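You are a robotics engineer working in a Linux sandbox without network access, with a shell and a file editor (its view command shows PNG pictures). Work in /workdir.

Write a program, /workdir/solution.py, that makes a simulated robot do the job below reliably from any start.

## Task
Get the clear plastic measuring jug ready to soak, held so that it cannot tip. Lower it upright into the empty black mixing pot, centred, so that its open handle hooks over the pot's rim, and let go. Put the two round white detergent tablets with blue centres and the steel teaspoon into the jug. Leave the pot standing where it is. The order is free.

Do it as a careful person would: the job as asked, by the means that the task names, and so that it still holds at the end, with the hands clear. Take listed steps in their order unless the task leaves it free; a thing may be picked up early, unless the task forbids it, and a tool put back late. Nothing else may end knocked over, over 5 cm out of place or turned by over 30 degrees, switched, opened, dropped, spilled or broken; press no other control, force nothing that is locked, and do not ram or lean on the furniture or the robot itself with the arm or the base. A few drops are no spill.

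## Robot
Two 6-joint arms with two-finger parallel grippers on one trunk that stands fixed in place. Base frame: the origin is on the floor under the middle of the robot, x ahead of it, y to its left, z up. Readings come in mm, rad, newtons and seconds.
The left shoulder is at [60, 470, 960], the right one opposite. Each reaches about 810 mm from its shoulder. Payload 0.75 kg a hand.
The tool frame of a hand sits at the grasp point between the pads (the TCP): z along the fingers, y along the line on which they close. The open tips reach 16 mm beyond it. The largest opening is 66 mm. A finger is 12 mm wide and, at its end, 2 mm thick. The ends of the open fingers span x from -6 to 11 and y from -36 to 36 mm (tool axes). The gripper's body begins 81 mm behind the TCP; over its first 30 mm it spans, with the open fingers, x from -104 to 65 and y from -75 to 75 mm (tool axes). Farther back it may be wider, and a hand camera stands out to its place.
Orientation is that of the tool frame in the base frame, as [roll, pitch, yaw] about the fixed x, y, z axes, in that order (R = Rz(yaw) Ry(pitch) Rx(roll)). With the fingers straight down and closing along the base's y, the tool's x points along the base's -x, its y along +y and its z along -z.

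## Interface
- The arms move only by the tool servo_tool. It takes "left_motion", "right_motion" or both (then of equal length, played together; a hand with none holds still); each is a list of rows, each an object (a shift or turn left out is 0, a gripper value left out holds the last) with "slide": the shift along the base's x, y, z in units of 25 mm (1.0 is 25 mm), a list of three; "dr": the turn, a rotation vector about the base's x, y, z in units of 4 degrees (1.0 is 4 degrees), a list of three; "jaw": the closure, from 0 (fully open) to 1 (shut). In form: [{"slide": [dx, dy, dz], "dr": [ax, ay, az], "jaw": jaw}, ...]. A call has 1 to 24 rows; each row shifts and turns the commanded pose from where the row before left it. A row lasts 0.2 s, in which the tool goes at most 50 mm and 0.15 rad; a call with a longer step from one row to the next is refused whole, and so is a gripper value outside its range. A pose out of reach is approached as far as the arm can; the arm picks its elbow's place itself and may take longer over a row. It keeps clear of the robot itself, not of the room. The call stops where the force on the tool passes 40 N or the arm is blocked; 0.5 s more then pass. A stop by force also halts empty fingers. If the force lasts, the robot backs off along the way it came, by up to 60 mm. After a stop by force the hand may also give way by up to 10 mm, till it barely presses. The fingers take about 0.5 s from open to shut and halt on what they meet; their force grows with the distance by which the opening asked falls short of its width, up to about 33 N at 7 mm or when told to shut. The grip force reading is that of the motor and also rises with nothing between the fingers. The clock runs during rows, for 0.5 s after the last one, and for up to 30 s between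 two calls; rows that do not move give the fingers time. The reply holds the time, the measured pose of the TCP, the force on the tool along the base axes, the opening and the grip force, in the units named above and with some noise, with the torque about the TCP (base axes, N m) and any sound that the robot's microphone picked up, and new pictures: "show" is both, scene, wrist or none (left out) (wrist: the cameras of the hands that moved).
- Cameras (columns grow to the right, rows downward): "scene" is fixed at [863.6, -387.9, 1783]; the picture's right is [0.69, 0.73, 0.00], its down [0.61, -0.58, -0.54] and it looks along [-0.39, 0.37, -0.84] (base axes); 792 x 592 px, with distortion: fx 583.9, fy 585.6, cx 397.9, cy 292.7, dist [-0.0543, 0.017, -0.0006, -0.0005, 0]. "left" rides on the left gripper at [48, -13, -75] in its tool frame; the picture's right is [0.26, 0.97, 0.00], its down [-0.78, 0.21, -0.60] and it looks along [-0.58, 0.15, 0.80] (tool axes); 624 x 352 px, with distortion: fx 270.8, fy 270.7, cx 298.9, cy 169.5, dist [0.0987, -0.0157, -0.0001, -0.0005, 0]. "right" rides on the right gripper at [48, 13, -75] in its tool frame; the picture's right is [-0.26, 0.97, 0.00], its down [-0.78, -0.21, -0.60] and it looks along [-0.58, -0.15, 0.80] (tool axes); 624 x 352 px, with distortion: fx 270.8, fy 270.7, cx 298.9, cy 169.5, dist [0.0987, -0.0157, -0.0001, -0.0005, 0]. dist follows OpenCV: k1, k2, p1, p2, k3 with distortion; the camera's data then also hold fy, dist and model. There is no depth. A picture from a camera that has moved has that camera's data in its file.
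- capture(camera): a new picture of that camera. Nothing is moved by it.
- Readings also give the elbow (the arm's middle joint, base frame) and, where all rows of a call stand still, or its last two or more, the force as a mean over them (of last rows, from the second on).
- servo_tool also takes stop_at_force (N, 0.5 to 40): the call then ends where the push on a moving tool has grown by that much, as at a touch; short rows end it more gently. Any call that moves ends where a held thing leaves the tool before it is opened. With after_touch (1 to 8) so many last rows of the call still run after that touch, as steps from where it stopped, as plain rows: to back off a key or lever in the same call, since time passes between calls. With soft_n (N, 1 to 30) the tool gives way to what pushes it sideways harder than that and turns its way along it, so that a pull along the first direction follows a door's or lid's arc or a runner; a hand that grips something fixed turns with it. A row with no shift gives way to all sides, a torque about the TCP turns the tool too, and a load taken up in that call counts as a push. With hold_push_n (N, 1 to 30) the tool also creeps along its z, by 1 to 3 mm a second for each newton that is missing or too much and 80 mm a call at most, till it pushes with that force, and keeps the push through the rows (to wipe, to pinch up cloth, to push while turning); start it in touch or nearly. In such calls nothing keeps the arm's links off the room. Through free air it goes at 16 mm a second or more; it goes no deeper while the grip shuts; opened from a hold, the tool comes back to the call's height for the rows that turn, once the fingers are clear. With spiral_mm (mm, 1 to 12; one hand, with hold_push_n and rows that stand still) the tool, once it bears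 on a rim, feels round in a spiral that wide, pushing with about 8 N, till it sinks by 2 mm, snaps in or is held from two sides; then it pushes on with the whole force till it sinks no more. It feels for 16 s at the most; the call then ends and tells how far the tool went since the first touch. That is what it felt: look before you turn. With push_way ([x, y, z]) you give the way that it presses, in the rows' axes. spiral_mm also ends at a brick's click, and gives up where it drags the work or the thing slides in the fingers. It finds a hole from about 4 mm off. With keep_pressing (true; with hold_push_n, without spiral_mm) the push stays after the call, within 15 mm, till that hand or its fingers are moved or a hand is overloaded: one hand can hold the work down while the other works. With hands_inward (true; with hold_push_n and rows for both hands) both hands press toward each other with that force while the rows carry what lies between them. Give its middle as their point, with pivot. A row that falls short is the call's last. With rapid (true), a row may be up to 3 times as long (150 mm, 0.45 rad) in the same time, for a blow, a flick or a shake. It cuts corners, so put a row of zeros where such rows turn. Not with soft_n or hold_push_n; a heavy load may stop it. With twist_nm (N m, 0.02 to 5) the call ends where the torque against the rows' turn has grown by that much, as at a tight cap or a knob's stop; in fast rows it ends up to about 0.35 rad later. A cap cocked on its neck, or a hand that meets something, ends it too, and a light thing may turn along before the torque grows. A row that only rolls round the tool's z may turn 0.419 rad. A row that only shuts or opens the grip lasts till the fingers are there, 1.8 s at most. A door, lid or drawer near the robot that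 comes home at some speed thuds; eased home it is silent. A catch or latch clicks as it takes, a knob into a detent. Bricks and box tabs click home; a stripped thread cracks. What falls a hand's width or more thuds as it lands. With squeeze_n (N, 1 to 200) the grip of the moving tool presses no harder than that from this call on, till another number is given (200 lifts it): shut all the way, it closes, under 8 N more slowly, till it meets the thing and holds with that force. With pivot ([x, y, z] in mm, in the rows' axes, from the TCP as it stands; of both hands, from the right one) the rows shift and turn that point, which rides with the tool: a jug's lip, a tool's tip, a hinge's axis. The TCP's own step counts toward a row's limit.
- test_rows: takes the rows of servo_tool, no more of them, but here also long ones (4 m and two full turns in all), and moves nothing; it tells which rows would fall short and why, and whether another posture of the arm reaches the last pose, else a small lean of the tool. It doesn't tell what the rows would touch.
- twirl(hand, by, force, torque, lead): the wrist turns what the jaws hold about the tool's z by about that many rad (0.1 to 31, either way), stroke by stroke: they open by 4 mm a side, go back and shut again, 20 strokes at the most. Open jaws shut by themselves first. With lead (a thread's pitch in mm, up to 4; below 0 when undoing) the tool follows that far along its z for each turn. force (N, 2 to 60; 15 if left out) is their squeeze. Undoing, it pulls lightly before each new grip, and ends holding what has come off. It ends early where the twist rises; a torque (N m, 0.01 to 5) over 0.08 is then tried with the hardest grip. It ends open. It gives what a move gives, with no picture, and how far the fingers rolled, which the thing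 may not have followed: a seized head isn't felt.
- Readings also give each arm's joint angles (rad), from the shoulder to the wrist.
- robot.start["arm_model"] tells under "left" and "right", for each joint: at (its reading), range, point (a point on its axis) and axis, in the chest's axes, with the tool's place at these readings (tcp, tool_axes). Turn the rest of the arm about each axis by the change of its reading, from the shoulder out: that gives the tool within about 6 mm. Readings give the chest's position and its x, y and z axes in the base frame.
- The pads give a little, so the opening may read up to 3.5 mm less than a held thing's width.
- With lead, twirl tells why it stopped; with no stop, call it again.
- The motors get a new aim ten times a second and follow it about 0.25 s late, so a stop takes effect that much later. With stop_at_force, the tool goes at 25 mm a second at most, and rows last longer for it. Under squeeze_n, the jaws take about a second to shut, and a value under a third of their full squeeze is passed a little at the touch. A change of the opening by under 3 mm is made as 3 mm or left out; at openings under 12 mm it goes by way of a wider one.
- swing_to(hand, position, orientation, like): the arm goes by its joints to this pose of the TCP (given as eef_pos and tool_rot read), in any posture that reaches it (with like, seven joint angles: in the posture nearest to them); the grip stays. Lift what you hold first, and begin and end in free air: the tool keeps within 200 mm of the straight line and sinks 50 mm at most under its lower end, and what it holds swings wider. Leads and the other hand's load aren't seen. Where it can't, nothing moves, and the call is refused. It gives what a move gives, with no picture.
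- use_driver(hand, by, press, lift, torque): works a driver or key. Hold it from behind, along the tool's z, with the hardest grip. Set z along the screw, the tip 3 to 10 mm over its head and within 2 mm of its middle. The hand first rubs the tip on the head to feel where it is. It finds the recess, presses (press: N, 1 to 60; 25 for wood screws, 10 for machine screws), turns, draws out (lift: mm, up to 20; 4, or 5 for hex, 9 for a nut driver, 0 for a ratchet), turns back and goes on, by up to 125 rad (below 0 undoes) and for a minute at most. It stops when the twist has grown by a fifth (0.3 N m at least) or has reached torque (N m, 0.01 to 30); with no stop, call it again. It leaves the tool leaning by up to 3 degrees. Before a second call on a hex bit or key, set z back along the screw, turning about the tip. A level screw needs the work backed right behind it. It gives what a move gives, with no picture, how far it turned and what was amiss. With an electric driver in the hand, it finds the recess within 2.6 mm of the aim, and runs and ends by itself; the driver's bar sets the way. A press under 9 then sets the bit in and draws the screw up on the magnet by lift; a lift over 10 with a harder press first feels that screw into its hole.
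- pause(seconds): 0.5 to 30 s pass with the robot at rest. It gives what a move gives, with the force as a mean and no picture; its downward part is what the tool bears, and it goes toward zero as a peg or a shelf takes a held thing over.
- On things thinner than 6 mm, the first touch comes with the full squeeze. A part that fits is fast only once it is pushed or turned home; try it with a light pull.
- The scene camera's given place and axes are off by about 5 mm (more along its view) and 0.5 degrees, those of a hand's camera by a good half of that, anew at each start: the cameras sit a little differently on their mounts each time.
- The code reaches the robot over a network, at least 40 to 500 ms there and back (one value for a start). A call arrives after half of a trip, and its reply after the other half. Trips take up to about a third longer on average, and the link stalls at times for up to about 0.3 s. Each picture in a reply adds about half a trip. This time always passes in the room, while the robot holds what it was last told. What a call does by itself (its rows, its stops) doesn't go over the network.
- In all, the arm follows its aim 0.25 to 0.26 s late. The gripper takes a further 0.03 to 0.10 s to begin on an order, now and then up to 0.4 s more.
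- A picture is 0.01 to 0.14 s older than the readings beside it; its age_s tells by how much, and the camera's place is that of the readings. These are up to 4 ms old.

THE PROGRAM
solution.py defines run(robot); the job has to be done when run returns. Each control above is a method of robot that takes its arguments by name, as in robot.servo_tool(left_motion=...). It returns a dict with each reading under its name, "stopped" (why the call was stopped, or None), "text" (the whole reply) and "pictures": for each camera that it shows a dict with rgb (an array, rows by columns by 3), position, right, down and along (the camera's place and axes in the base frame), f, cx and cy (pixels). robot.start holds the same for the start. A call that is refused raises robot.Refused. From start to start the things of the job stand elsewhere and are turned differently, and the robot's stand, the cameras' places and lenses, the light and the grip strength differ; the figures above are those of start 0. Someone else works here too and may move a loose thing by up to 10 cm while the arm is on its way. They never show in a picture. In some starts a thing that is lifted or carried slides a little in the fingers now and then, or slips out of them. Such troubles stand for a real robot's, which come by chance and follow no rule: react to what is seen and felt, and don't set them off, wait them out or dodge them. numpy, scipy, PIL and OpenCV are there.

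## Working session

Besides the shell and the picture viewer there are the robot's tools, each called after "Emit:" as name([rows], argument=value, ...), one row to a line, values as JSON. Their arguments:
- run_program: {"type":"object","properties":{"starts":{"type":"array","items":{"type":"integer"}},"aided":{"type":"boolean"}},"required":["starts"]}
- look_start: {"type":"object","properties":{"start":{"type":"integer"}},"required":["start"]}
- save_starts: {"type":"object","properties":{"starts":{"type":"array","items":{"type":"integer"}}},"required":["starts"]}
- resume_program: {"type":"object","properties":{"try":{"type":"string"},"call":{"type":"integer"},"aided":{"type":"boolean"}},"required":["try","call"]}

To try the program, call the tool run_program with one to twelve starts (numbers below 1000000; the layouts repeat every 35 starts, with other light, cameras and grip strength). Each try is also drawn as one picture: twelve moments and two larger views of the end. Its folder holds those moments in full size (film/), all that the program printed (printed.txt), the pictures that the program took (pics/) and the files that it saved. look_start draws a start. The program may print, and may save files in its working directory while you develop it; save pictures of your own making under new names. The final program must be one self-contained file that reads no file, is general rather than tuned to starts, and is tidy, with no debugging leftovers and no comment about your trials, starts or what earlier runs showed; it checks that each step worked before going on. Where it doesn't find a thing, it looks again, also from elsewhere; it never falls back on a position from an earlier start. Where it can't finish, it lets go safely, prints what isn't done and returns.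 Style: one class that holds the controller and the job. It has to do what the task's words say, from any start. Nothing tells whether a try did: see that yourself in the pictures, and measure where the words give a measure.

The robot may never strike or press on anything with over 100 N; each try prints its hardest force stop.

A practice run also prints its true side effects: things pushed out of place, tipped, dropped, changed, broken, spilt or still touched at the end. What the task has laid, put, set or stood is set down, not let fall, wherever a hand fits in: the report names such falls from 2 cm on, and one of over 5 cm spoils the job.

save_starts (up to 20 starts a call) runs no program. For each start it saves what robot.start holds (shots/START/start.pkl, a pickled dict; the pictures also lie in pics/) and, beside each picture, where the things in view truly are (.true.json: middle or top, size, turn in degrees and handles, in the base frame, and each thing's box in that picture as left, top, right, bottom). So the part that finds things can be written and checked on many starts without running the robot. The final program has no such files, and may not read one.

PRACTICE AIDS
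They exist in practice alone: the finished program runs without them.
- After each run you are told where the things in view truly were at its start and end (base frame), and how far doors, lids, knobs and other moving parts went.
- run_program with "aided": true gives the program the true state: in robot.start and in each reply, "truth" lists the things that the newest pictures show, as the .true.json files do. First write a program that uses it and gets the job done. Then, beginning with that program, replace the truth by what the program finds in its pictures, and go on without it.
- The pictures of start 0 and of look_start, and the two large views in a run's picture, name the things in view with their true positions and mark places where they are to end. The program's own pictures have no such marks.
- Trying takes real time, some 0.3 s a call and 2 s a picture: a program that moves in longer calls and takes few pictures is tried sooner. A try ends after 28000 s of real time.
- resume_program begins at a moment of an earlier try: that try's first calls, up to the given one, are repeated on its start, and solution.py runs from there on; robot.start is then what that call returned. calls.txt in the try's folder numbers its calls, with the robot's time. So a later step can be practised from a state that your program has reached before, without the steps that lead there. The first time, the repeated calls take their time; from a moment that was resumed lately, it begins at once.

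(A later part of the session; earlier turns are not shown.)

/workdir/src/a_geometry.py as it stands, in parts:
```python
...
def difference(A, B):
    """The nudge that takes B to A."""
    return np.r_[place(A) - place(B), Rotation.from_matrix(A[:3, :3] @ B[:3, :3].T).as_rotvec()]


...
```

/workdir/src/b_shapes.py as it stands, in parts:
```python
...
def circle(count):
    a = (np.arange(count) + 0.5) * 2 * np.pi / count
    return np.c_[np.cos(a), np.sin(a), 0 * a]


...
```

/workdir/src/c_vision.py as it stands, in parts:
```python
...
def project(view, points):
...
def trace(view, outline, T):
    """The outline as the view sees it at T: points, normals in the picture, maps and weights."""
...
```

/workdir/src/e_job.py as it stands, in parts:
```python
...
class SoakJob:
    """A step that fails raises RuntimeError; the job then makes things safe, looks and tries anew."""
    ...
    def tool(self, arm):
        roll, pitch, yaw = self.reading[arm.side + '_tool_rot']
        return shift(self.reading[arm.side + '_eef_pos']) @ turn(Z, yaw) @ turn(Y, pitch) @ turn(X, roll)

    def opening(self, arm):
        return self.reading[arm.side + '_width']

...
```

```bash
cd /workdir; sed -n 330,600p src/e_job.py; cat solution.py; cat dev/tplan.py dev/tsearch.py dev/tfalse.py dev/tile.py
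```

```text
        if norm(place(self.tool(arm) - arm.taken_at)) > 60:
            if arm.held.name == 'jug':
                start = self.tool(arm)
                way = difference(above, start)
                self.go_through(arm, self.carry_path(arm, start @ arm.grip, arm.grip, above @ arm.grip,
                                                     way[5]), 16)
            else:
                self.rise(arm, 40 + shortfall(self.clearance(arm, apply(self.tool(arm), self.body(arm))), 0) * 2)
                self.travel(arm, pulled_in(arm.shoulder, above))
        self.glide(arm, shift(12 * Z) @ arm.taken_at, 8)
        self.feel_down(arm, arm.taken_at, 3)

    def make_safe(self):
        """Empties the hands and draws them up."""
        for arm in self.arms:
            steps = [self.put_back] if arm.held and self.holds(arm, arm.held.name) else []
            steps += [self.let_go] if arm.held or self.opening(arm) < 10 else []
            if norm(place(self.tool(arm) - arm.home)) > 40:
                steps += [lambda arm: self.rise(arm, 70)]
            for step in steps:
                try:
                    step(arm)
                except (RuntimeError, self.robot.Refused) as trouble:
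                    print('While making safe:', trouble)

    # ------------------------------------------------------------ the jug

    def carry_path(self, arm, start, grip, end, spin):
        """Tool poses that take the upright jug over the pot's height from one pose to another."""
        level = BENCH + OVER_RIM + np.clip(place(arm.taken_at @ grip)[2] - BENCH, -15, 15)
        a, b = place(start), place(end)
        corners = [a, [*a[:2], max(level, a[2])], [*b[:2], max(level, b[2])], b]
        points = np.concatenate([np.linspace(p, q, 10) for p, q in zip(corners, corners[1:])])
        spins = np.r_[np.zeros(10), np.linspace(0, spin, 10), np.full(10, spin)]
        return pulled_in(arm.shoulder, shift(points) @ turn(Z, spins) @ shift(-a) @ start @ inverse(grip))

    def plan_carry(self, arms, jug, pot):
        """The arm, the grasp and the turn with which the jug goes into the pot most easily."""
        spins = np.arange(-150, 151, 10) * DEG
        options = []
        for arm in arms:
            grasps, costs = self.grasp_costs(arm, jug)
            over = (shift(place(pot.pose) + OVER_RIM * Z) @ turn(Z, spins)[:, None]
                    @ shift(-place(jug.pose)) @ jug.pose @ grasps)
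            room = np.minimum(slack(arm.shoulder, over),
                              slack(arm.shoulder, shift((SEAT - OVER_RIM) * Z) @ over))
            costs = (costs + strain(room) + 6 * np.abs(spins)[:, None]
                     + 4 * self.effort(arm, over, jug.pose @ grasps)
                     + 200 * shortfall(-grasps[:, 2, 2], 0.8) ** 1.5)
            options += [(costs[i, j], arm, grasps[j], spins[i], over[i, j])
                        for i, j in zip(*np.unravel_index(np.argsort(costs, None)[:150], costs.shape))]
        for cost, arm, grasp, spin, over in sorted(options, key=lambda option: option[0]):
            arm.taken_at = jug.pose @ grasp
            path = self.carry_path(arm, jug.pose, inverse(grasp), over @ inverse(grasp), spin)
            points = apply(path, np.r_[hand_points(4), apply(inverse(grasp), BODIES['jug'])])
            if (cost < 1000 and slack(arm.shoulder, path).min() > 0
                    and np.abs(np.diff(to_joints(arm.shoulder, path), axis=0)).max() < 1
                    and self.clearance(arm, points[3:], [jug], bench=False).min() > 8):
                return arm, grasp, spin, over
        raise RuntimeError('no hand can take the jug to the pot')

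    def post_watcher(self, watcher, pot, carrier_poses):
        """Sets the free hand where its camera sees the pot from the side, out of the way."""
        target, carrier = place(pot.pose) + 165 * Z, self.other(watcher)
        poses, sights, costs = self.viewpoints(watcher, target, 310, (0, 0, 1))
        points = apply(poses, self.body(watcher)[::3])
        lines = target - sights[:, None] * np.linspace(60, 310, 6)[:, None]
        for T in carrier_poses:
            costs += shortfall(self.arm_gap(carrier, T, points).min(-1), 70)
            costs += shortfall(self.arm_gap(carrier, T, lines).min(-1), 40) / 2
        to_scene = unit(self.scene_eye - target)
        scene_line = target + to_scene * np.linspace(0, 400, 9)[:, None]
        costs += [shortfall(self.arm_gap(watcher, T, scene_line).min(), 90) / 2 for T in poses]
        costs += (100 * np.abs(sights[:, 2] + 0.42) + 30 * (sights @ to_scene) ** 2
                  + 8 * self.effort(watcher, poses, watcher.home)
                  + 40 * np.abs(apply(poses, watcher.camera[:3, 0]) - place(poses))[:, 2])
        self.set_fingers(watcher, 66)
        self.travel(watcher, poses[costs.argmin()])

    def jug_from_pot(self, cameras, expected, off):
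        """The held jug's pose in the pot's frame. Each camera's error drops out, as it sees both."""
        outline, views, poses = jug_outside(place(expected)[2]), [], []
        for camera in cameras:
            view = self.look(camera.arm)
            pot = self.refind(view, 'pot', camera.pot, off, 0.003 + 0.003 * off * bool(camera.arm))
            if pot is None:
                continue
            camera.pot = pot
            jug, quality = track([view], outline, pot @ expected, [off] * 3 + [0.01 + 0.003 * off] * 2 + [0.06])
            if quality > CLEAR['jug'] - 0.08:
                poses.append(inverse(pot) @ jug)
                camera.pot = pot @ turn(Z, heading(poses[-1][:3, 0]) - heading(poses[0][:3, 0]))
                to_pot = inverse(camera.pot)
                view.eye, view.axes = apply(to_pot, view.eye), to_pot[:3, :3] @ view.axes
                views.append(view)
        if not views:
            raise RuntimeError('the jug and the pot are not seen together')
        return max((fit(views, outline, T, np.array([8, 8, 8, 0.04, 0.04, 0.04]), T) for T in poses),
                   key=lambda result: result[1])[0]

    def lower_jug(self, arm, watcher, pot):
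        """Centres the jug over the pot and lowers it stage by stage until the pot bears it."""
        cameras = [SimpleNamespace(arm=viewer, pot=pot.pose) for viewer in (None, watcher)]
        stages = [OVER_RIM, POT_HEIGHT + 9, 108, 68, SEAT + 14]
        expected, off = inverse(pot.pose) @ self.tool(arm) @ arm.grip, 15
        for _ in range(14):
            self.check_grip(arm)
            seen = self.jug_from_pot(cameras, expected, off)
            held = self.tool(arm) @ arm.grip
            centred = turn(Z, heading(seen[:3, 0])) @ shift([OFF_CENTRE, 0, place(seen)[2]])
            error = difference(centred, seen)
            if norm(error[:2]) < 4.5 and norm(error[3:]) < 2.5 * DEG:
                stages.pop(0)
            error[2] = (stages[0] if stages else SEAT) - place(seen)[2]
            goal = nudged(held, error) @ inverse(arm.grip)
            if not stages:
                self.glide(arm, shift(8 * Z) @ goal, 4, within=1.5)
                self.feel_down(arm, goal, 1)
                return
            self.glide(arm, goal, 7, within=1.5)
            expected, off = nudged(seen, difference(self.tool(arm) @ arm.grip, held)), 4
        raise RuntimeError('the jug could not be centred')

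    def seat_jug(self):
        jug, pot = self.thing('jug'), self.thing('pot')
        arm, grasp, _, over = self.plan_carry(self.arms, jug, pot)
        self.post_watcher(self.other(arm), pot, [jug.pose @ grasp, over])
        self.size_up(arm, jug, grasp)
        arm, grasp, spin, over = self.plan_carry([arm], jug, pot)
        self.close_in(arm, jug, grasp, 75, 30)
        self.glide(arm, jug.pose @ grasp, 6, within=2)
        self.grip(arm, jug, inverse(jug.pose) @ self.tool(arm))
        self.go_through(arm, self.carry_path(arm, jug.pose, arm.grip, over @ arm.grip, spin), 16)
        self.lower_jug(arm, self.other(arm), pot)
        jug.pose = self.tool(arm) @ arm.grip
        self.let_go(arm)
        self.glide(arm, self.tool(arm) @ shift(-55 * Z), 8)

    # ------------------------------------------------------------ the tablets and the spoon

    def plan_release(self, arm, name, grip, jug):
        """Cost, entry pose and release pose that take a held thing as deep into the jug as the hand fits."""
        held = apply(grip, BODIES[name])
        azimuth, tilt, roll = grid(range(-45, 46, 15), range(0, 86, 6), range(-160, 181, 20)).T * DEG
        R = attitude(heading(place(jug) - arm.shoulder) + azimuth, tilt, roll)
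        R = shift(-apply(R, held.mean(0))) @ R
        R = R[(norm(apply(R, held)[..., :2]).max(-1) < 50)
              & (slack(arm.shoulder, shift(place(jug) + 130 * Z) @ R) > 0)]
        poses = (shift(grid([-16, -8, 0, 8, 16], [-16, -8, 0, 8, 16], [0]))[:, None] @ R).reshape(-1, 4, 4)
        if not len(poses):
            return np.inf, None, None
        hand = hand_points(49 if name == 'tablet' else 20)
        points = apply(poses, np.r_[held, hand]).astype(np.float32)
        height = (mouth_floor(points) - points[..., 2]).max(-1)
        lowest = points[:, :len(held), 2].min(-1) + height
        over_mouth = norm(points[:, :len(held), :2]).max(-1) < 42
        release = shift(place(jug) + height[:, None] * Z) @ poses
        entry = shift(shortfall(lowest, JUG_HEIGHT + 28)[:, None] * Z) @ release
        costs = (lowest + strain(np.minimum(slack(arm.shoulder, release), slack(arm.shoulder, entry)))
                 + 1000 * ~(over_mouth | (lowest < JUG_HEIGHT - 45))
                 + 6 * self.effort(arm, release, arm.home))
        return min(zip(costs, entry, release), key=lambda option: option[0])

    def plan_loading(self, arms, thing):
        """The arm and the grasp with which a thing goes into the jug most easily."""
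        options = []
        for arm in arms:
            grasps, costs = self.grasp_costs(arm, thing)
            if thing.name == 'spoon':
                costs += 120 * grasps[:, 2, 1] ** 2 - 50 * np.abs(grasps[:, 0, 2])
                kinds = 2 * (grasps[:, 0, 2] > 0) + (grasps[:, 0, 0] > 0)
            else:
                costs += 40 * (1 + grasps[:, 2, 2])
                kinds = np.zeros(len(grasps))
            for kind in set(kinds):
                best = np.where(kinds == kind, costs, np.inf).argmin()
                release = self.plan_release(arm, thing.name, inverse(grasps[best]), self.thing('jug').pose)
                options.append((costs[best] + release[0], arm, grasps[best]))
        cost, arm, grasp = min(options, key=lambda option: option[0], default=(np.inf, None, None))
        if cost > 1000:
            raise RuntimeError(f'no hand can take the {thing.name} to the jug')
        return arm, grasp

    def pick_up(self, thing):
        arm, grasp = self.plan_loading(self.arms, thing)
        self.park(self.other(arm))
        self.size_up(arm, thing, grasp)
        arm, grasp = self.plan_loading([arm], thing)
        self.close_in(arm, thing, grasp, 60, 26)
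        goal = thing.pose @ grasp
        if thing.name == 'spoon':
            self.glide(arm, goal @ shift(-9 * Z), 5, within=2)
            for opening in (OPENING['spoon'], 13):
                self.set_fingers(arm, opening)
                self.feel_down(arm, goal, 4)
        else:
            self.glide(arm, goal, 6, within=2.5)
        self.grip(arm, thing, grasp)
        self.rise(arm, 35)
        self.check_grip(arm)
        return arm

    def refind_stack(self, view, pot, off, askew):
        """The pose of the pot that holds the jug, as this view has it."""
        rim = ring(58.9, JUG_HEIGHT, 40)
        rim[:, :3] = apply(self.seat, rim[:, :3])
        T, quality = track([view], np.r_[OUTLINES['pot'], rim], pot, [off, off, off, askew, askew, 0])
        if quality < CLEAR['pot'] - 0.1:
            raise RuntimeError('the pot is not where it was')
        return T

    def put_in_jug(self, arm):
        thing, jug, pot = arm.held, self.thing('jug'), self.thing('pot')
        cost, entry, release = self.plan_release(arm, thing.name, arm.grip, jug.pose)
        mouth = apply(jug.pose, JUG_HEIGHT * Z)
        view = self.go_and_look(arm, mouth - 20 * Z, 260, entry, [jug, pot], (0, -0.38, 1))
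        seen = self.refind_stack(view, pot.pose, 14, 0.04)
        self.check_grip(arm)
        for move in (self.travel, self.glide):
            error = shift(apply(seen @ self.seat, JUG_HEIGHT * Z) - mouth)
            move(arm, error @ entry)
            seen = self.refind_stack(self.look(arm), seen, 6, 0.02)
        error = shift(apply(seen @ self.seat, JUG_HEIGHT * Z) - mouth)
        self.glide(arm, error @ entry, 8, within=3)
        self.glide(arm, error @ release, 8, within=3)
        self.check_grip(arm)
        self.let_go(arm)
        self.things = [other for other in self.things if other is not thing]
        self.left_to_do[thing.name] -= 1
        self.rise(arm, shortfall(apply(release, TIP)[2], mouth[2] + 30))

    # ------------------------------------------------------------ the whole job

    def next_steps(self):
        """Looks over the bench and does what is still to do. True if nothing is."""
        self.survey({'pot': 1, 'jug': 1})
        if not (self.thing('pot') and self.thing('jug')):
            raise RuntimeError('the pot or the jug is not seen')
        if self.seat is None:
            self.seat_jug()
            return False
        for name in self.left_to_do:
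            self.left_to_do[name] = max(self.left_to_do[name], self.count(name))
        if not any(self.left_to_do.values()):
            return True
        if not self.count('tablet') + self.count('spoon'):
            self.survey(self.left_to_do)
        for thing in [thing for thing in self.things if thing.name in self.left_to_do]:
            self.put_in_jug(self.pick_up(thing))
        return False

    def run(self):
        for _ in range(10):
            try:
                if self.next_steps():
                    print('Done: the jug stands in the pot, with both tablets and the teaspoon in it.')
                    return
            except (RuntimeError, self.robot.Refused) as trouble:
                print('Trouble:', trouble)
                self.make_safe()
        print('Not done:', self.left_to_do)


def run(robot):
    SoakJob(robot).run()
import sys
sys.path.insert(0,'/workdir/dev')
from exp import *
def tip(p,R): return frame(np.array(p,float)-R@TIP,R)
def run(robot):
    b=X(robot); h='right'
    c=np.array(things(b.s,'teaspoon')[0]['centre']); print(things(b.s,'teaspoon'))
    az=np.arctan2(c[1]+470,c[0]-60); out=np.array([np.cos(az),np.sin(az),0])
    for tilt,roll,back,z in ((5,0,60,110),(5,0,20,40),(20,0,50,20),(40,0,50,12),(45,0,30,10),(40,0,90,60),(30,80,20,40),(30,-80,20,40)):
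        R=hand(az,D(tilt),D(roll)); b.go(h,tip([*(c-out*back)[:2],860+z],R)); b.view(h)
    b.go(h,tip([*(c-out*100)[:2],1000],R))
    b.save()
import sys,time,pickle,json,glob
exec(''.join(open(f).read() for f in sorted(glob.glob('/workdir/src/[a-e]_*.py'))))
np.set_printoptions(precision=1,suppress=True,linewidth=200)
def truth(t):
    a=t['yaw']*DEG; c=np.array(t['centre'][:2]+[860.])
    if 'jug' in t['name']: c-=14*np.array([np.cos(a),np.sin(a),0])
    return shift(c)@turn(Z,a*('jug' in t['name'] or 'spoon' in t['name']))
def dist(arm,T): return norm(apply(T,-HAND*Z)-arm.shoulder)
def tilt(T): return np.degrees(np.arccos(-T[2,2]))
def job(i):
    s=pickle.load(open(f'/workdir/shots/{i}/start.pkl','rb')); tt=json.load(open(f'/workdir/shots/{i}/pics/000_scene.true.json'))['things']
    j=SoakJob(SimpleNamespace(start=s,Refused=KeyError)); j.reading=dict(s)
    for a in j.arms: j.reading[a.side+'_eef_pos']=place(a.home); j.reading[a.side+'_tool_rot']=[np.pi,0,np.pi]
    j.things=[SimpleNamespace(name=n,pose=truth(t)) for n in('pot','jug','tablet','spoon') for t in tt if n in t['name'] and 'size' in t]
    return j
if __name__=='__main__':
  for i in range(int(sys.argv[1]),int(sys.argv[2])):
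    t0=time.time(); j=job(i); jug,pot=j.thing('jug'),j.thing('pot'); out=f'{i:2d} '
    try:
        arm,g,spin,over=j.plan_carry(j.arms,jug,pot)
        out+=f"jug {arm.side[0]} t{tilt(g):.0f} spin{np.degrees(spin):4.0f} d{dist(arm,jug.pose@g):.0f}/{dist(arm,over):.0f} q6 {np.degrees(to_joints(arm.shoulder,np.array([jug.pose@g,over]))[:,5]).round()}"
    except RuntimeError as e: out+='JUG FAIL'
    j.seat=shift([4,0,SEAT]); jug.pose=pot.pose@j.seat
    for th in list(j.things[2:]):
        try:
            arm,g=j.plan_loading(j.arms,th); c,entry,rel=j.plan_release(arm,th.name,inverse(g),jug.pose); low=apply(rel@inverse(g),BODIES[th.name])[:,2].min()-881
            out+=f" | {arm.side[0]} t{tilt(g):.0f} d{dist(arm,th.pose@g):.0f} rel t{tilt(rel):.0f} low{low:.0f} d{dist(arm,entry):.0f}"
            if th.name=='spoon': out+=f" cant{np.degrees(np.arcsin(abs(g[2,1]))):.0f} pitch{np.degrees(np.arcsin(g[0,2])):.0f} q6 {np.degrees(to_joints(arm.shoulder,np.array([th.pose@g,rel]))[:,5]).round()}"
        except RuntimeError as e: out+=' | FAIL'
        j.things=[t for t in j.things if t is not th]
    print(out,f'{time.time()-t0:.0f}s',flush=True)
import sys,time,pickle,json,glob
exec(''.join(open(f).read() for f in sorted(glob.glob('/workdir/src/[abc]_*.py'))))
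np.set_printoptions(precision=1,suppress=True,linewidth=200)
def truth(t):
    a=t['yaw']*DEG; c=np.array(t['centre'][:2]+[860.])
    if 'jug' in t['name']: c-=14*np.array([np.cos(a),np.sin(a),0])
    return shift(c)@turn(Z,a)
if __name__=='__main__':
  for i in range(int(sys.argv[1]),int(sys.argv[2])):
    s=pickle.load(open(f'/workdir/shots/{i}/start.pkl','rb')); tt=json.load(open(f'/workdir/shots/{i}/pics/000_scene.true.json'))['things']
    t0=time.time(); v=find_edges(make_view(s['pictures']['scene'])); out=f'{i:2d}'
    for name in sys.argv[3:]:
        ts=[truth(t) for t in tt if name in t['name'] and 'size' in t]; res=search(v,name); good=[]; bad=[]
        for T,q,m,ok in res:
            d=min((difference(T,G) for G in ts),key=lambda d:norm(d[:3]))
            hit=norm(d[:3])<25 and (name in('pot','tablet') or abs(d[5])<.2)
            (good if hit else bad).append(f"{q:.2f}/{m:.2f}{'' if ok else '!'}"+(f" e{norm(d[:3]):.0f}" if hit else ''))
        out+=f" | {name[0]} {' '.join(good[:len(ts)]) or 'MISS'} x {bad[0] if bad else '-'}"
    print(out,f'{time.time()-t0:.1f}s',flush=True)
from tsearch import *
def draw(v,outline,T,im,col=(0,255,0),k=1):
    P,_,_,w=trace(v,outline,T)
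    for (a,b) in project(v,P[w>0]):
        if abs(a)<4000 and abs(b)<4000: cv2.circle(im,(int((a+.5)*k*16-8),int((b+.5)*k*16-8)),16,col,-1,cv2.LINE_AA,4)
ims=[]
for i in (11,20,22,26,1,5,34,4,17,39):
    s=pickle.load(open(f'/workdir/shots/{i}/start.pkl','rb')); v=find_edges(make_view(s['pictures']['scene']))
    T=search(v,'spoon')[1][0]; im=cv2.resize(s['pictures']['scene']['rgb'][...,::-1].copy(),None,fx=3,fy=3); draw(v,OUTLINES['spoon'],T,im,k=3)
    ims.append(cv2.getRectSubPix(im,(320,320),tuple(map(float,project(v,place(T))*3))))
cv2.imwrite('m1.png',np.vstack([np.hstack(ims[:5]),np.hstack(ims[5:])]))
import sys, numpy as np, cv2, os
out=sys.argv[1]; ncol=int(sys.argv[2]); k=float(sys.argv[3]); ims=[]
for f in sys.argv[4:]:
    im=cv2.imread(f); im=cv2.resize(im,None,fx=k,fy=k,interpolation=cv2.INTER_CUBIC if k>1 else cv2.INTER_AREA)
    if os.environ.get('G'): im=(255*(im/255.)**float(os.environ['G'])).astype(np.uint8)
    cv2.putText(im,os.path.basename(f)[:-4],(5,15),0,0.5,(0,255,0),1); ims.append(im)
H=max(i.shape[0] for i in ims); W=max(i.shape[1] for i in ims)
ims=[cv2.copyMakeBorder(i,0,H-i.shape[0],0,W-i.shape[1],0) for i in ims]
while len(ims)%ncol: ims.append(ims[0]*0)
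cv2.imwrite(out,np.vstack([np.hstack(ims[k:k+ncol]) for k in range(0,len(ims),ncol)]))
```

View /workdir/start0/pics/000_scene.png

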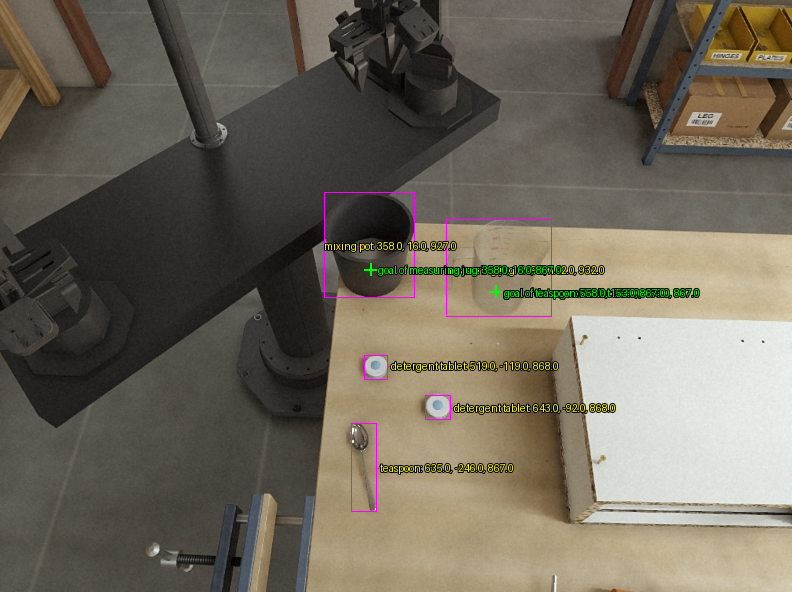

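```bash
cd /workdir; cat > dev/debug.py <<'EOF'


# ======== DEV ONLY
import time as _time, os as _os, pickle as _pickle, traceback as _tb
np.set_printoptions(precision=1, suppress=True, linewidth=200)
_S = SimpleNamespace(n=0, job=None, depth=0, calls=0, pics=0, last=None)
def _p(T):
    r = Rotation.from_matrix(T[:3, :3]).as_euler('xyz', degrees=True)
    return f'[{T[0,3]:.1f} {T[1,3]:.1f} {T[2,3]:.1f} | {r[0]:.1f} {r[1]:.1f} {r[2]:.1f}]'
def _log(*a):
    t = _S.job.reading['t'] if _S.job and 't' in _S.job.reading else 0
    print(f'{t:6.1f} c{_S.calls:<3d}' + '  ' * _S.depth, *a, flush=True)
_make_view = make_view
def make_view(picture):
    v = _make_view(picture); v.rgb = np.asarray(picture['rgb']); v.no = _S.calls; v.drawn = None
    return v
def _draw(v, outline, T, col):
    k = 2
    if v.drawn is None:
        im = (255 * (v.rgb[..., ::-1] / 255.) ** 0.7).astype(np.uint8); im[v.free == 0] //= 2
        v.drawn = cv2.resize(im, None, fx=k, fy=k, interpolation=cv2.INTER_CUBIC)
    P, _, _, w = trace(v, outline, T)
    for a, b in project(v, P[w > 0]):
        if abs(a) < 4000 and abs(b) < 4000:
            cv2.circle(v.drawn, (int((a + .5) * k * 16 - 8), int((b + .5) * k * 16 - 8)), 22, col, -1, cv2.LINE_AA, 4)
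    cv2.imwrite(f'd{v.no:03d}.jpg', v.drawn)
_track = track
def track(views, outline, prior, spread, *a, **k):
    T, q = _track(views, outline, prior, spread, *a, **k)
    name = next((n for n, o in OUTLINES.items() if o is outline), f'o{len(outline)}')
    d = difference(T, prior)
    _log(f'track {name} d{views[0].no:03d} q={q:.2f} {_p(T)} moved {d[:3]} {d[3:]/DEG}')
    for v in views:
        _draw(v, outline, prior, (0, 0, 255)); _draw(v, outline, T, (0, 255, 0))
    _S.n += 1
    _pickle.dump(([{k: getattr(v, k) for k in ('eye', 'axes', 'free', 'rgb', 'focal', 'centre', 'radial')} for v in views], name, outline, prior, spread, T, q), open(f't{views[0].no:03d}_{_S.n}_{name}.pkl', 'wb')) if _KEEP else None
    return T, q
_KEEP = True
class _Spy:
    def __init__(s, robot): s.r = robot; s.start = robot.start; s.Refused = robot.Refused
    def __getattr__(s, n):
        f = getattr(s.r, n)
        def g(*a, **k):
            _S.calls += 1
            r = f(*a, **k)
            if r.get('stopped'): _log('STOPPED', r['stopped'])
            if 'sound' in r.get('text', '') or 'heard' in r.get('text', ''): _log('SOUND', [l for l in r['text'].split('\n') if 'sound' in l or 'heard' in l])
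            if 'truth' in r: _S.last = r['truth']
            return r
        return g
def _truth():
    if _S.last is None: return
    ts = _S.last['things'] if isinstance(_S.last, dict) else _S.last
    _log('   TRUTH', '; '.join(f"{t['name'].split()[-1]} {np.array(t['centre'])} yaw {t.get('yaw')} {({k: v for k, v in t.items() if 'tilt' in k or 'tip' in k})}" for t in ts if 'centre' in t and any(n in t['name'] for n in OUTLINES)))
    _S.last = None
def _wrap(name, after=None):
    f = getattr(SoakJob, name)
    def g(self, *a, **k):
        _S.job = self
        _log('>', name, *[getattr(x, 'side', None) or getattr(x, 'name', None) or (_p(x) if getattr(x, 'shape', 0) == (4, 4) else x if isinstance(x, (int, float, str, dict)) else '') for x in a])
        _S.depth += 1; t0 = _time.process_time()
        try:
            r = f(self, *a, **k)
            if after: after(self, r, *a)
            return r
        finally:
            _S.depth -= 1
    setattr(SoakJob, name, g)
def _arrived(self, r, arm, goal, *a):
    d = difference(self.tool(arm), goal)
    _log(f'at {d[:3]} {d[3:]/DEG} lag {arm.lag*1000} F {np.array(self.reading[arm.side+"_force"])} w {self.opening(arm)}')
_AFTER = dict(glide=_arrived, travel=_arrived, feel_down=_arrived,
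    set_fingers=lambda s, r, arm, *a: _log('width', s.opening(arm), 'grip', s.reading[arm.side + '_grasp_force']),
    survey=lambda s, r, *a: [_log(t.name, _p(t.pose)) for t in s.things] + [_log('seat', s.seat is not None and _p(s.seat))],
    look=lambda s, r, *a: _truth(),
    jug_from_pot=lambda s, r, *a: _log('=> jug in pot', _p(r)))
for _n in ('glide travel feel_down set_fingers survey look go_and_look size_up close_in grip let_go rise put_back make_safe plan_carry '
           'post_watcher jug_from_pot lower_jug seat_jug plan_loading pick_up put_in_jug').split():
    if hasattr(SoakJob, _n): _wrap(_n, _AFTER.get(_n))
def run(robot):
    SoakJob(_Spy(robot)).run()
    _log('end; cpu', _time.process_time())
EOF
cat > dev/build.sh <<'EOF'
#!/bin/sh
cd /workdir; cat src/[a-e]_*.py > solution.py; [ "$1" = final ] || cat dev/debug.py >> solution.py; python3 -c "import ast;ast.parse(open('solution.py').read())"
EOF
chmod +x dev/build.sh; dev/build.sh
```

```text
(no output)
```

Emit:
run_program(starts=[0], aided=true)

```text
start 0: the program ran to its end; ended at 579 s after 292 calls; force stops 0; side effects: none; picture: runs/012_start0/film.png
truly, at the start (base frame, mm): measuring jug middle [549.0, 142.0, 932.0], turned -129.0 degrees; mixing pot middle [358.0, 16.0, 927.0], turned 127.0 degrees; detergent tablet middle [643.0, -92.0, 868.0], turned 45.0 degrees; detergent tablet middle [519.0, -119.0, 868.0], turned -168.0 degrees; teaspoon middle [635.0, -246.0, 867.0], turned 149.0 degrees
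truly, at the end (base frame, mm): measuring jug middle [347.0, 1.0, 954.0], turned -133.0 degrees; mixing pot middle [359.0, 16.0, 927.0], turned 125.0 degrees; detergent tablet middle [600.0, -71.0, 868.0], turned 43.0 degrees; detergent tablet middle [526.0, -114.0, 868.0], turned -169.0 degrees; teaspoon middle [635.0, -246.0, 867.0], turned 149.0 degrees; front right carcass screw middle [756.0, 91.0, 1023.0], slid to 0.0 (shut -1.0, open 23.0); back right carcass screw middle [883.0, -36.0, 1023.0], slid to 0.0 (shut -1.0, open 23.0); vice jaw middle [618.0, -457.0, 813.0], slid to -2.0 (shut -2.0, open 55.0); sealant gun rod middle [982.0, -159.0, 887.0], slid to -0.0 (shut -1.0, open 70.0); narrow carcass middle [940.0, 148.0, 926.0], turned 45.0 degrees; carcass side middle [940.0, 148.0, 1001.0], turned 45.0 degrees
truly, parts that move: front right carcass screw slides from -1 (shut) to 23 (open) mm: 0 at the start, 0 to 0 on the way, 0 at the end; back right carcass screw slides from -1 (shut) to 23 (open) mm: 0 at the start, 0 to 0 on the way, 0 at the end; vice jaw slides from -2 (shut) to 55 (open) mm: -2 at the start, -2 to -2 on the way, -2 at the end; sealant gun rod slides from -1 (shut) to 70 (open) mm: -0 at the start, -0 to -0 on the way, -0 at the end; vice handle turns from 0 (shut) to 4900 (open) degrees: 0 at the start, 0 to 0 on the way, 0 at the end
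.9
 540.7 c272     > look right
 540.7 c273          TRUTH jug [347.   1. 954.] yaw -133.0 {'tilt': 2}; pot [359.  16. 927.] yaw 125.0 {'tilt': 0}; tablet [598. -72. 868.] yaw 43.0 {'tilt': 0}; tablet [ 526. -114.  868.] yaw -169.0 {'tilt': 0}; teaspoon [ 635. -246.  867.] yaw 149.0 {'tilt': 0}
 540.7 c273     track tablet d273 q=0.83 [594.7 -68.2 859.7 | -0.8 -2.3 0.0] moved [-1.   1.1 -0.9] [-0.  -0.3 -0. ]
 540.7 c273     > set_fingers right 64.0
 543.0 c274       width 65.9 grip 0.0
 543.0 c274   > glide right [589.9 -71.3 881.1 | -177.6 31.2 -138.8] 6
 545.4 c275     at [-0.6 -1.6 -1.3] [-0.2 -0.1 -0.3] lag [ -1.4  -6.2 -38.3   7.9  20.1  -7.8] F [-17.8 -14.3   0.8] w 65.9
 545.4 c275   > grip right tablet [-3.9 -3.3 21.5 | 180.0 30.0 -140.0]
 545.4 c275     > set_fingers right 0 18
 547.9 c276       width 38.1 grip 16.1
 547.9 c276   > rise right 35
 549.8 c277 > put_in_jug right
 549.8 c277   > go_and_look right  260 [363.6 27.5 1079.4 | 171.3 22.5 -143.2]  
 549.8 c277     > travel right [331.8 -57.6 1168.6 | 158.9 11.7 -153.4]
 555.3 c278       at [-2.3 -2.4  7. ] [ 0.5 -0.7  0.7] lag [ -3.9  -5.8 -37.6   9.2  15.5  -2. ] F [13.2 16.3 12. ] w 38.1
 555.3 c278     > look right
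 555.3 c279          TRUTH jug [347.   1. 954.] yaw -133.0 {'tilt': 2}; pot [359.  16. 927.] yaw 125.0 {'tilt': 0}; tablet [ 329.  -60. 1166.] yaw 44.0 {'tilt': 29}; tablet [ 526. -114.  868.] yaw -169.0 {'tilt': 0}; teaspoon [ 635. -246.  867.] yaw 149.0 {'tilt': 0}
 555.3 c279   track o176 d279 q=0.42 [367.8 22.2 851.1 | 1.4 0.1 0.0] moved [ 7.8  1.6 -8.1] [ 1.4  0.1 -0. ]
Trouble: the pot is not where it was
 555.3 c279 > make_safe
 555.3 c279   > put_back right
 555.3 c279     > rise right 40.0
 558.5 c280     > travel right [590.1 -71.7 905.6 | -177.3 31.7 -138.6]
 563.6 c281       at [ 2.  -2.7 -2.2] [ 0.4 -0.1 -0.2] lag [ -2.7  -8.  -30.9   6.   17.   -1.1] F [4.7 4.6 5.5] w 38.1
 563.6 c281     > glide right [590.1 -71.7 892.6 | -177.3 31.7 -138.6] 8
 565.4 c282       at [ 1.  -1.5 -1.9] [ 0.3 -0.  -0.3] lag [ -0.1  -7.1 -38.2   2.7  25.9  -0.9] F [6.4 5.1 5.8] w 38.1
 565.4 c282     > feel_down right [590.1 -71.7 880.6 | -177.3 31.7 -138.6] 3
 574.5 c290       at [ 1.1  1.1 -0.1] [ 0.4 -0.5  0.1] lag [ -0.1  -7.1 -38.2   2.7  25.9  -0.9] F [12.4  8.3 10.3] w 38.1
 574.5 c290   > let_go right
 574.5 c290     > set_fingers right 47.1
 575.9 c291       width 47.0 grip 0.2
 575.9 c291   > rise right 70
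Not done: {'tablet': 2, 'spoon': 1}
 578.5 c292 end; cpu 69.67268932
```

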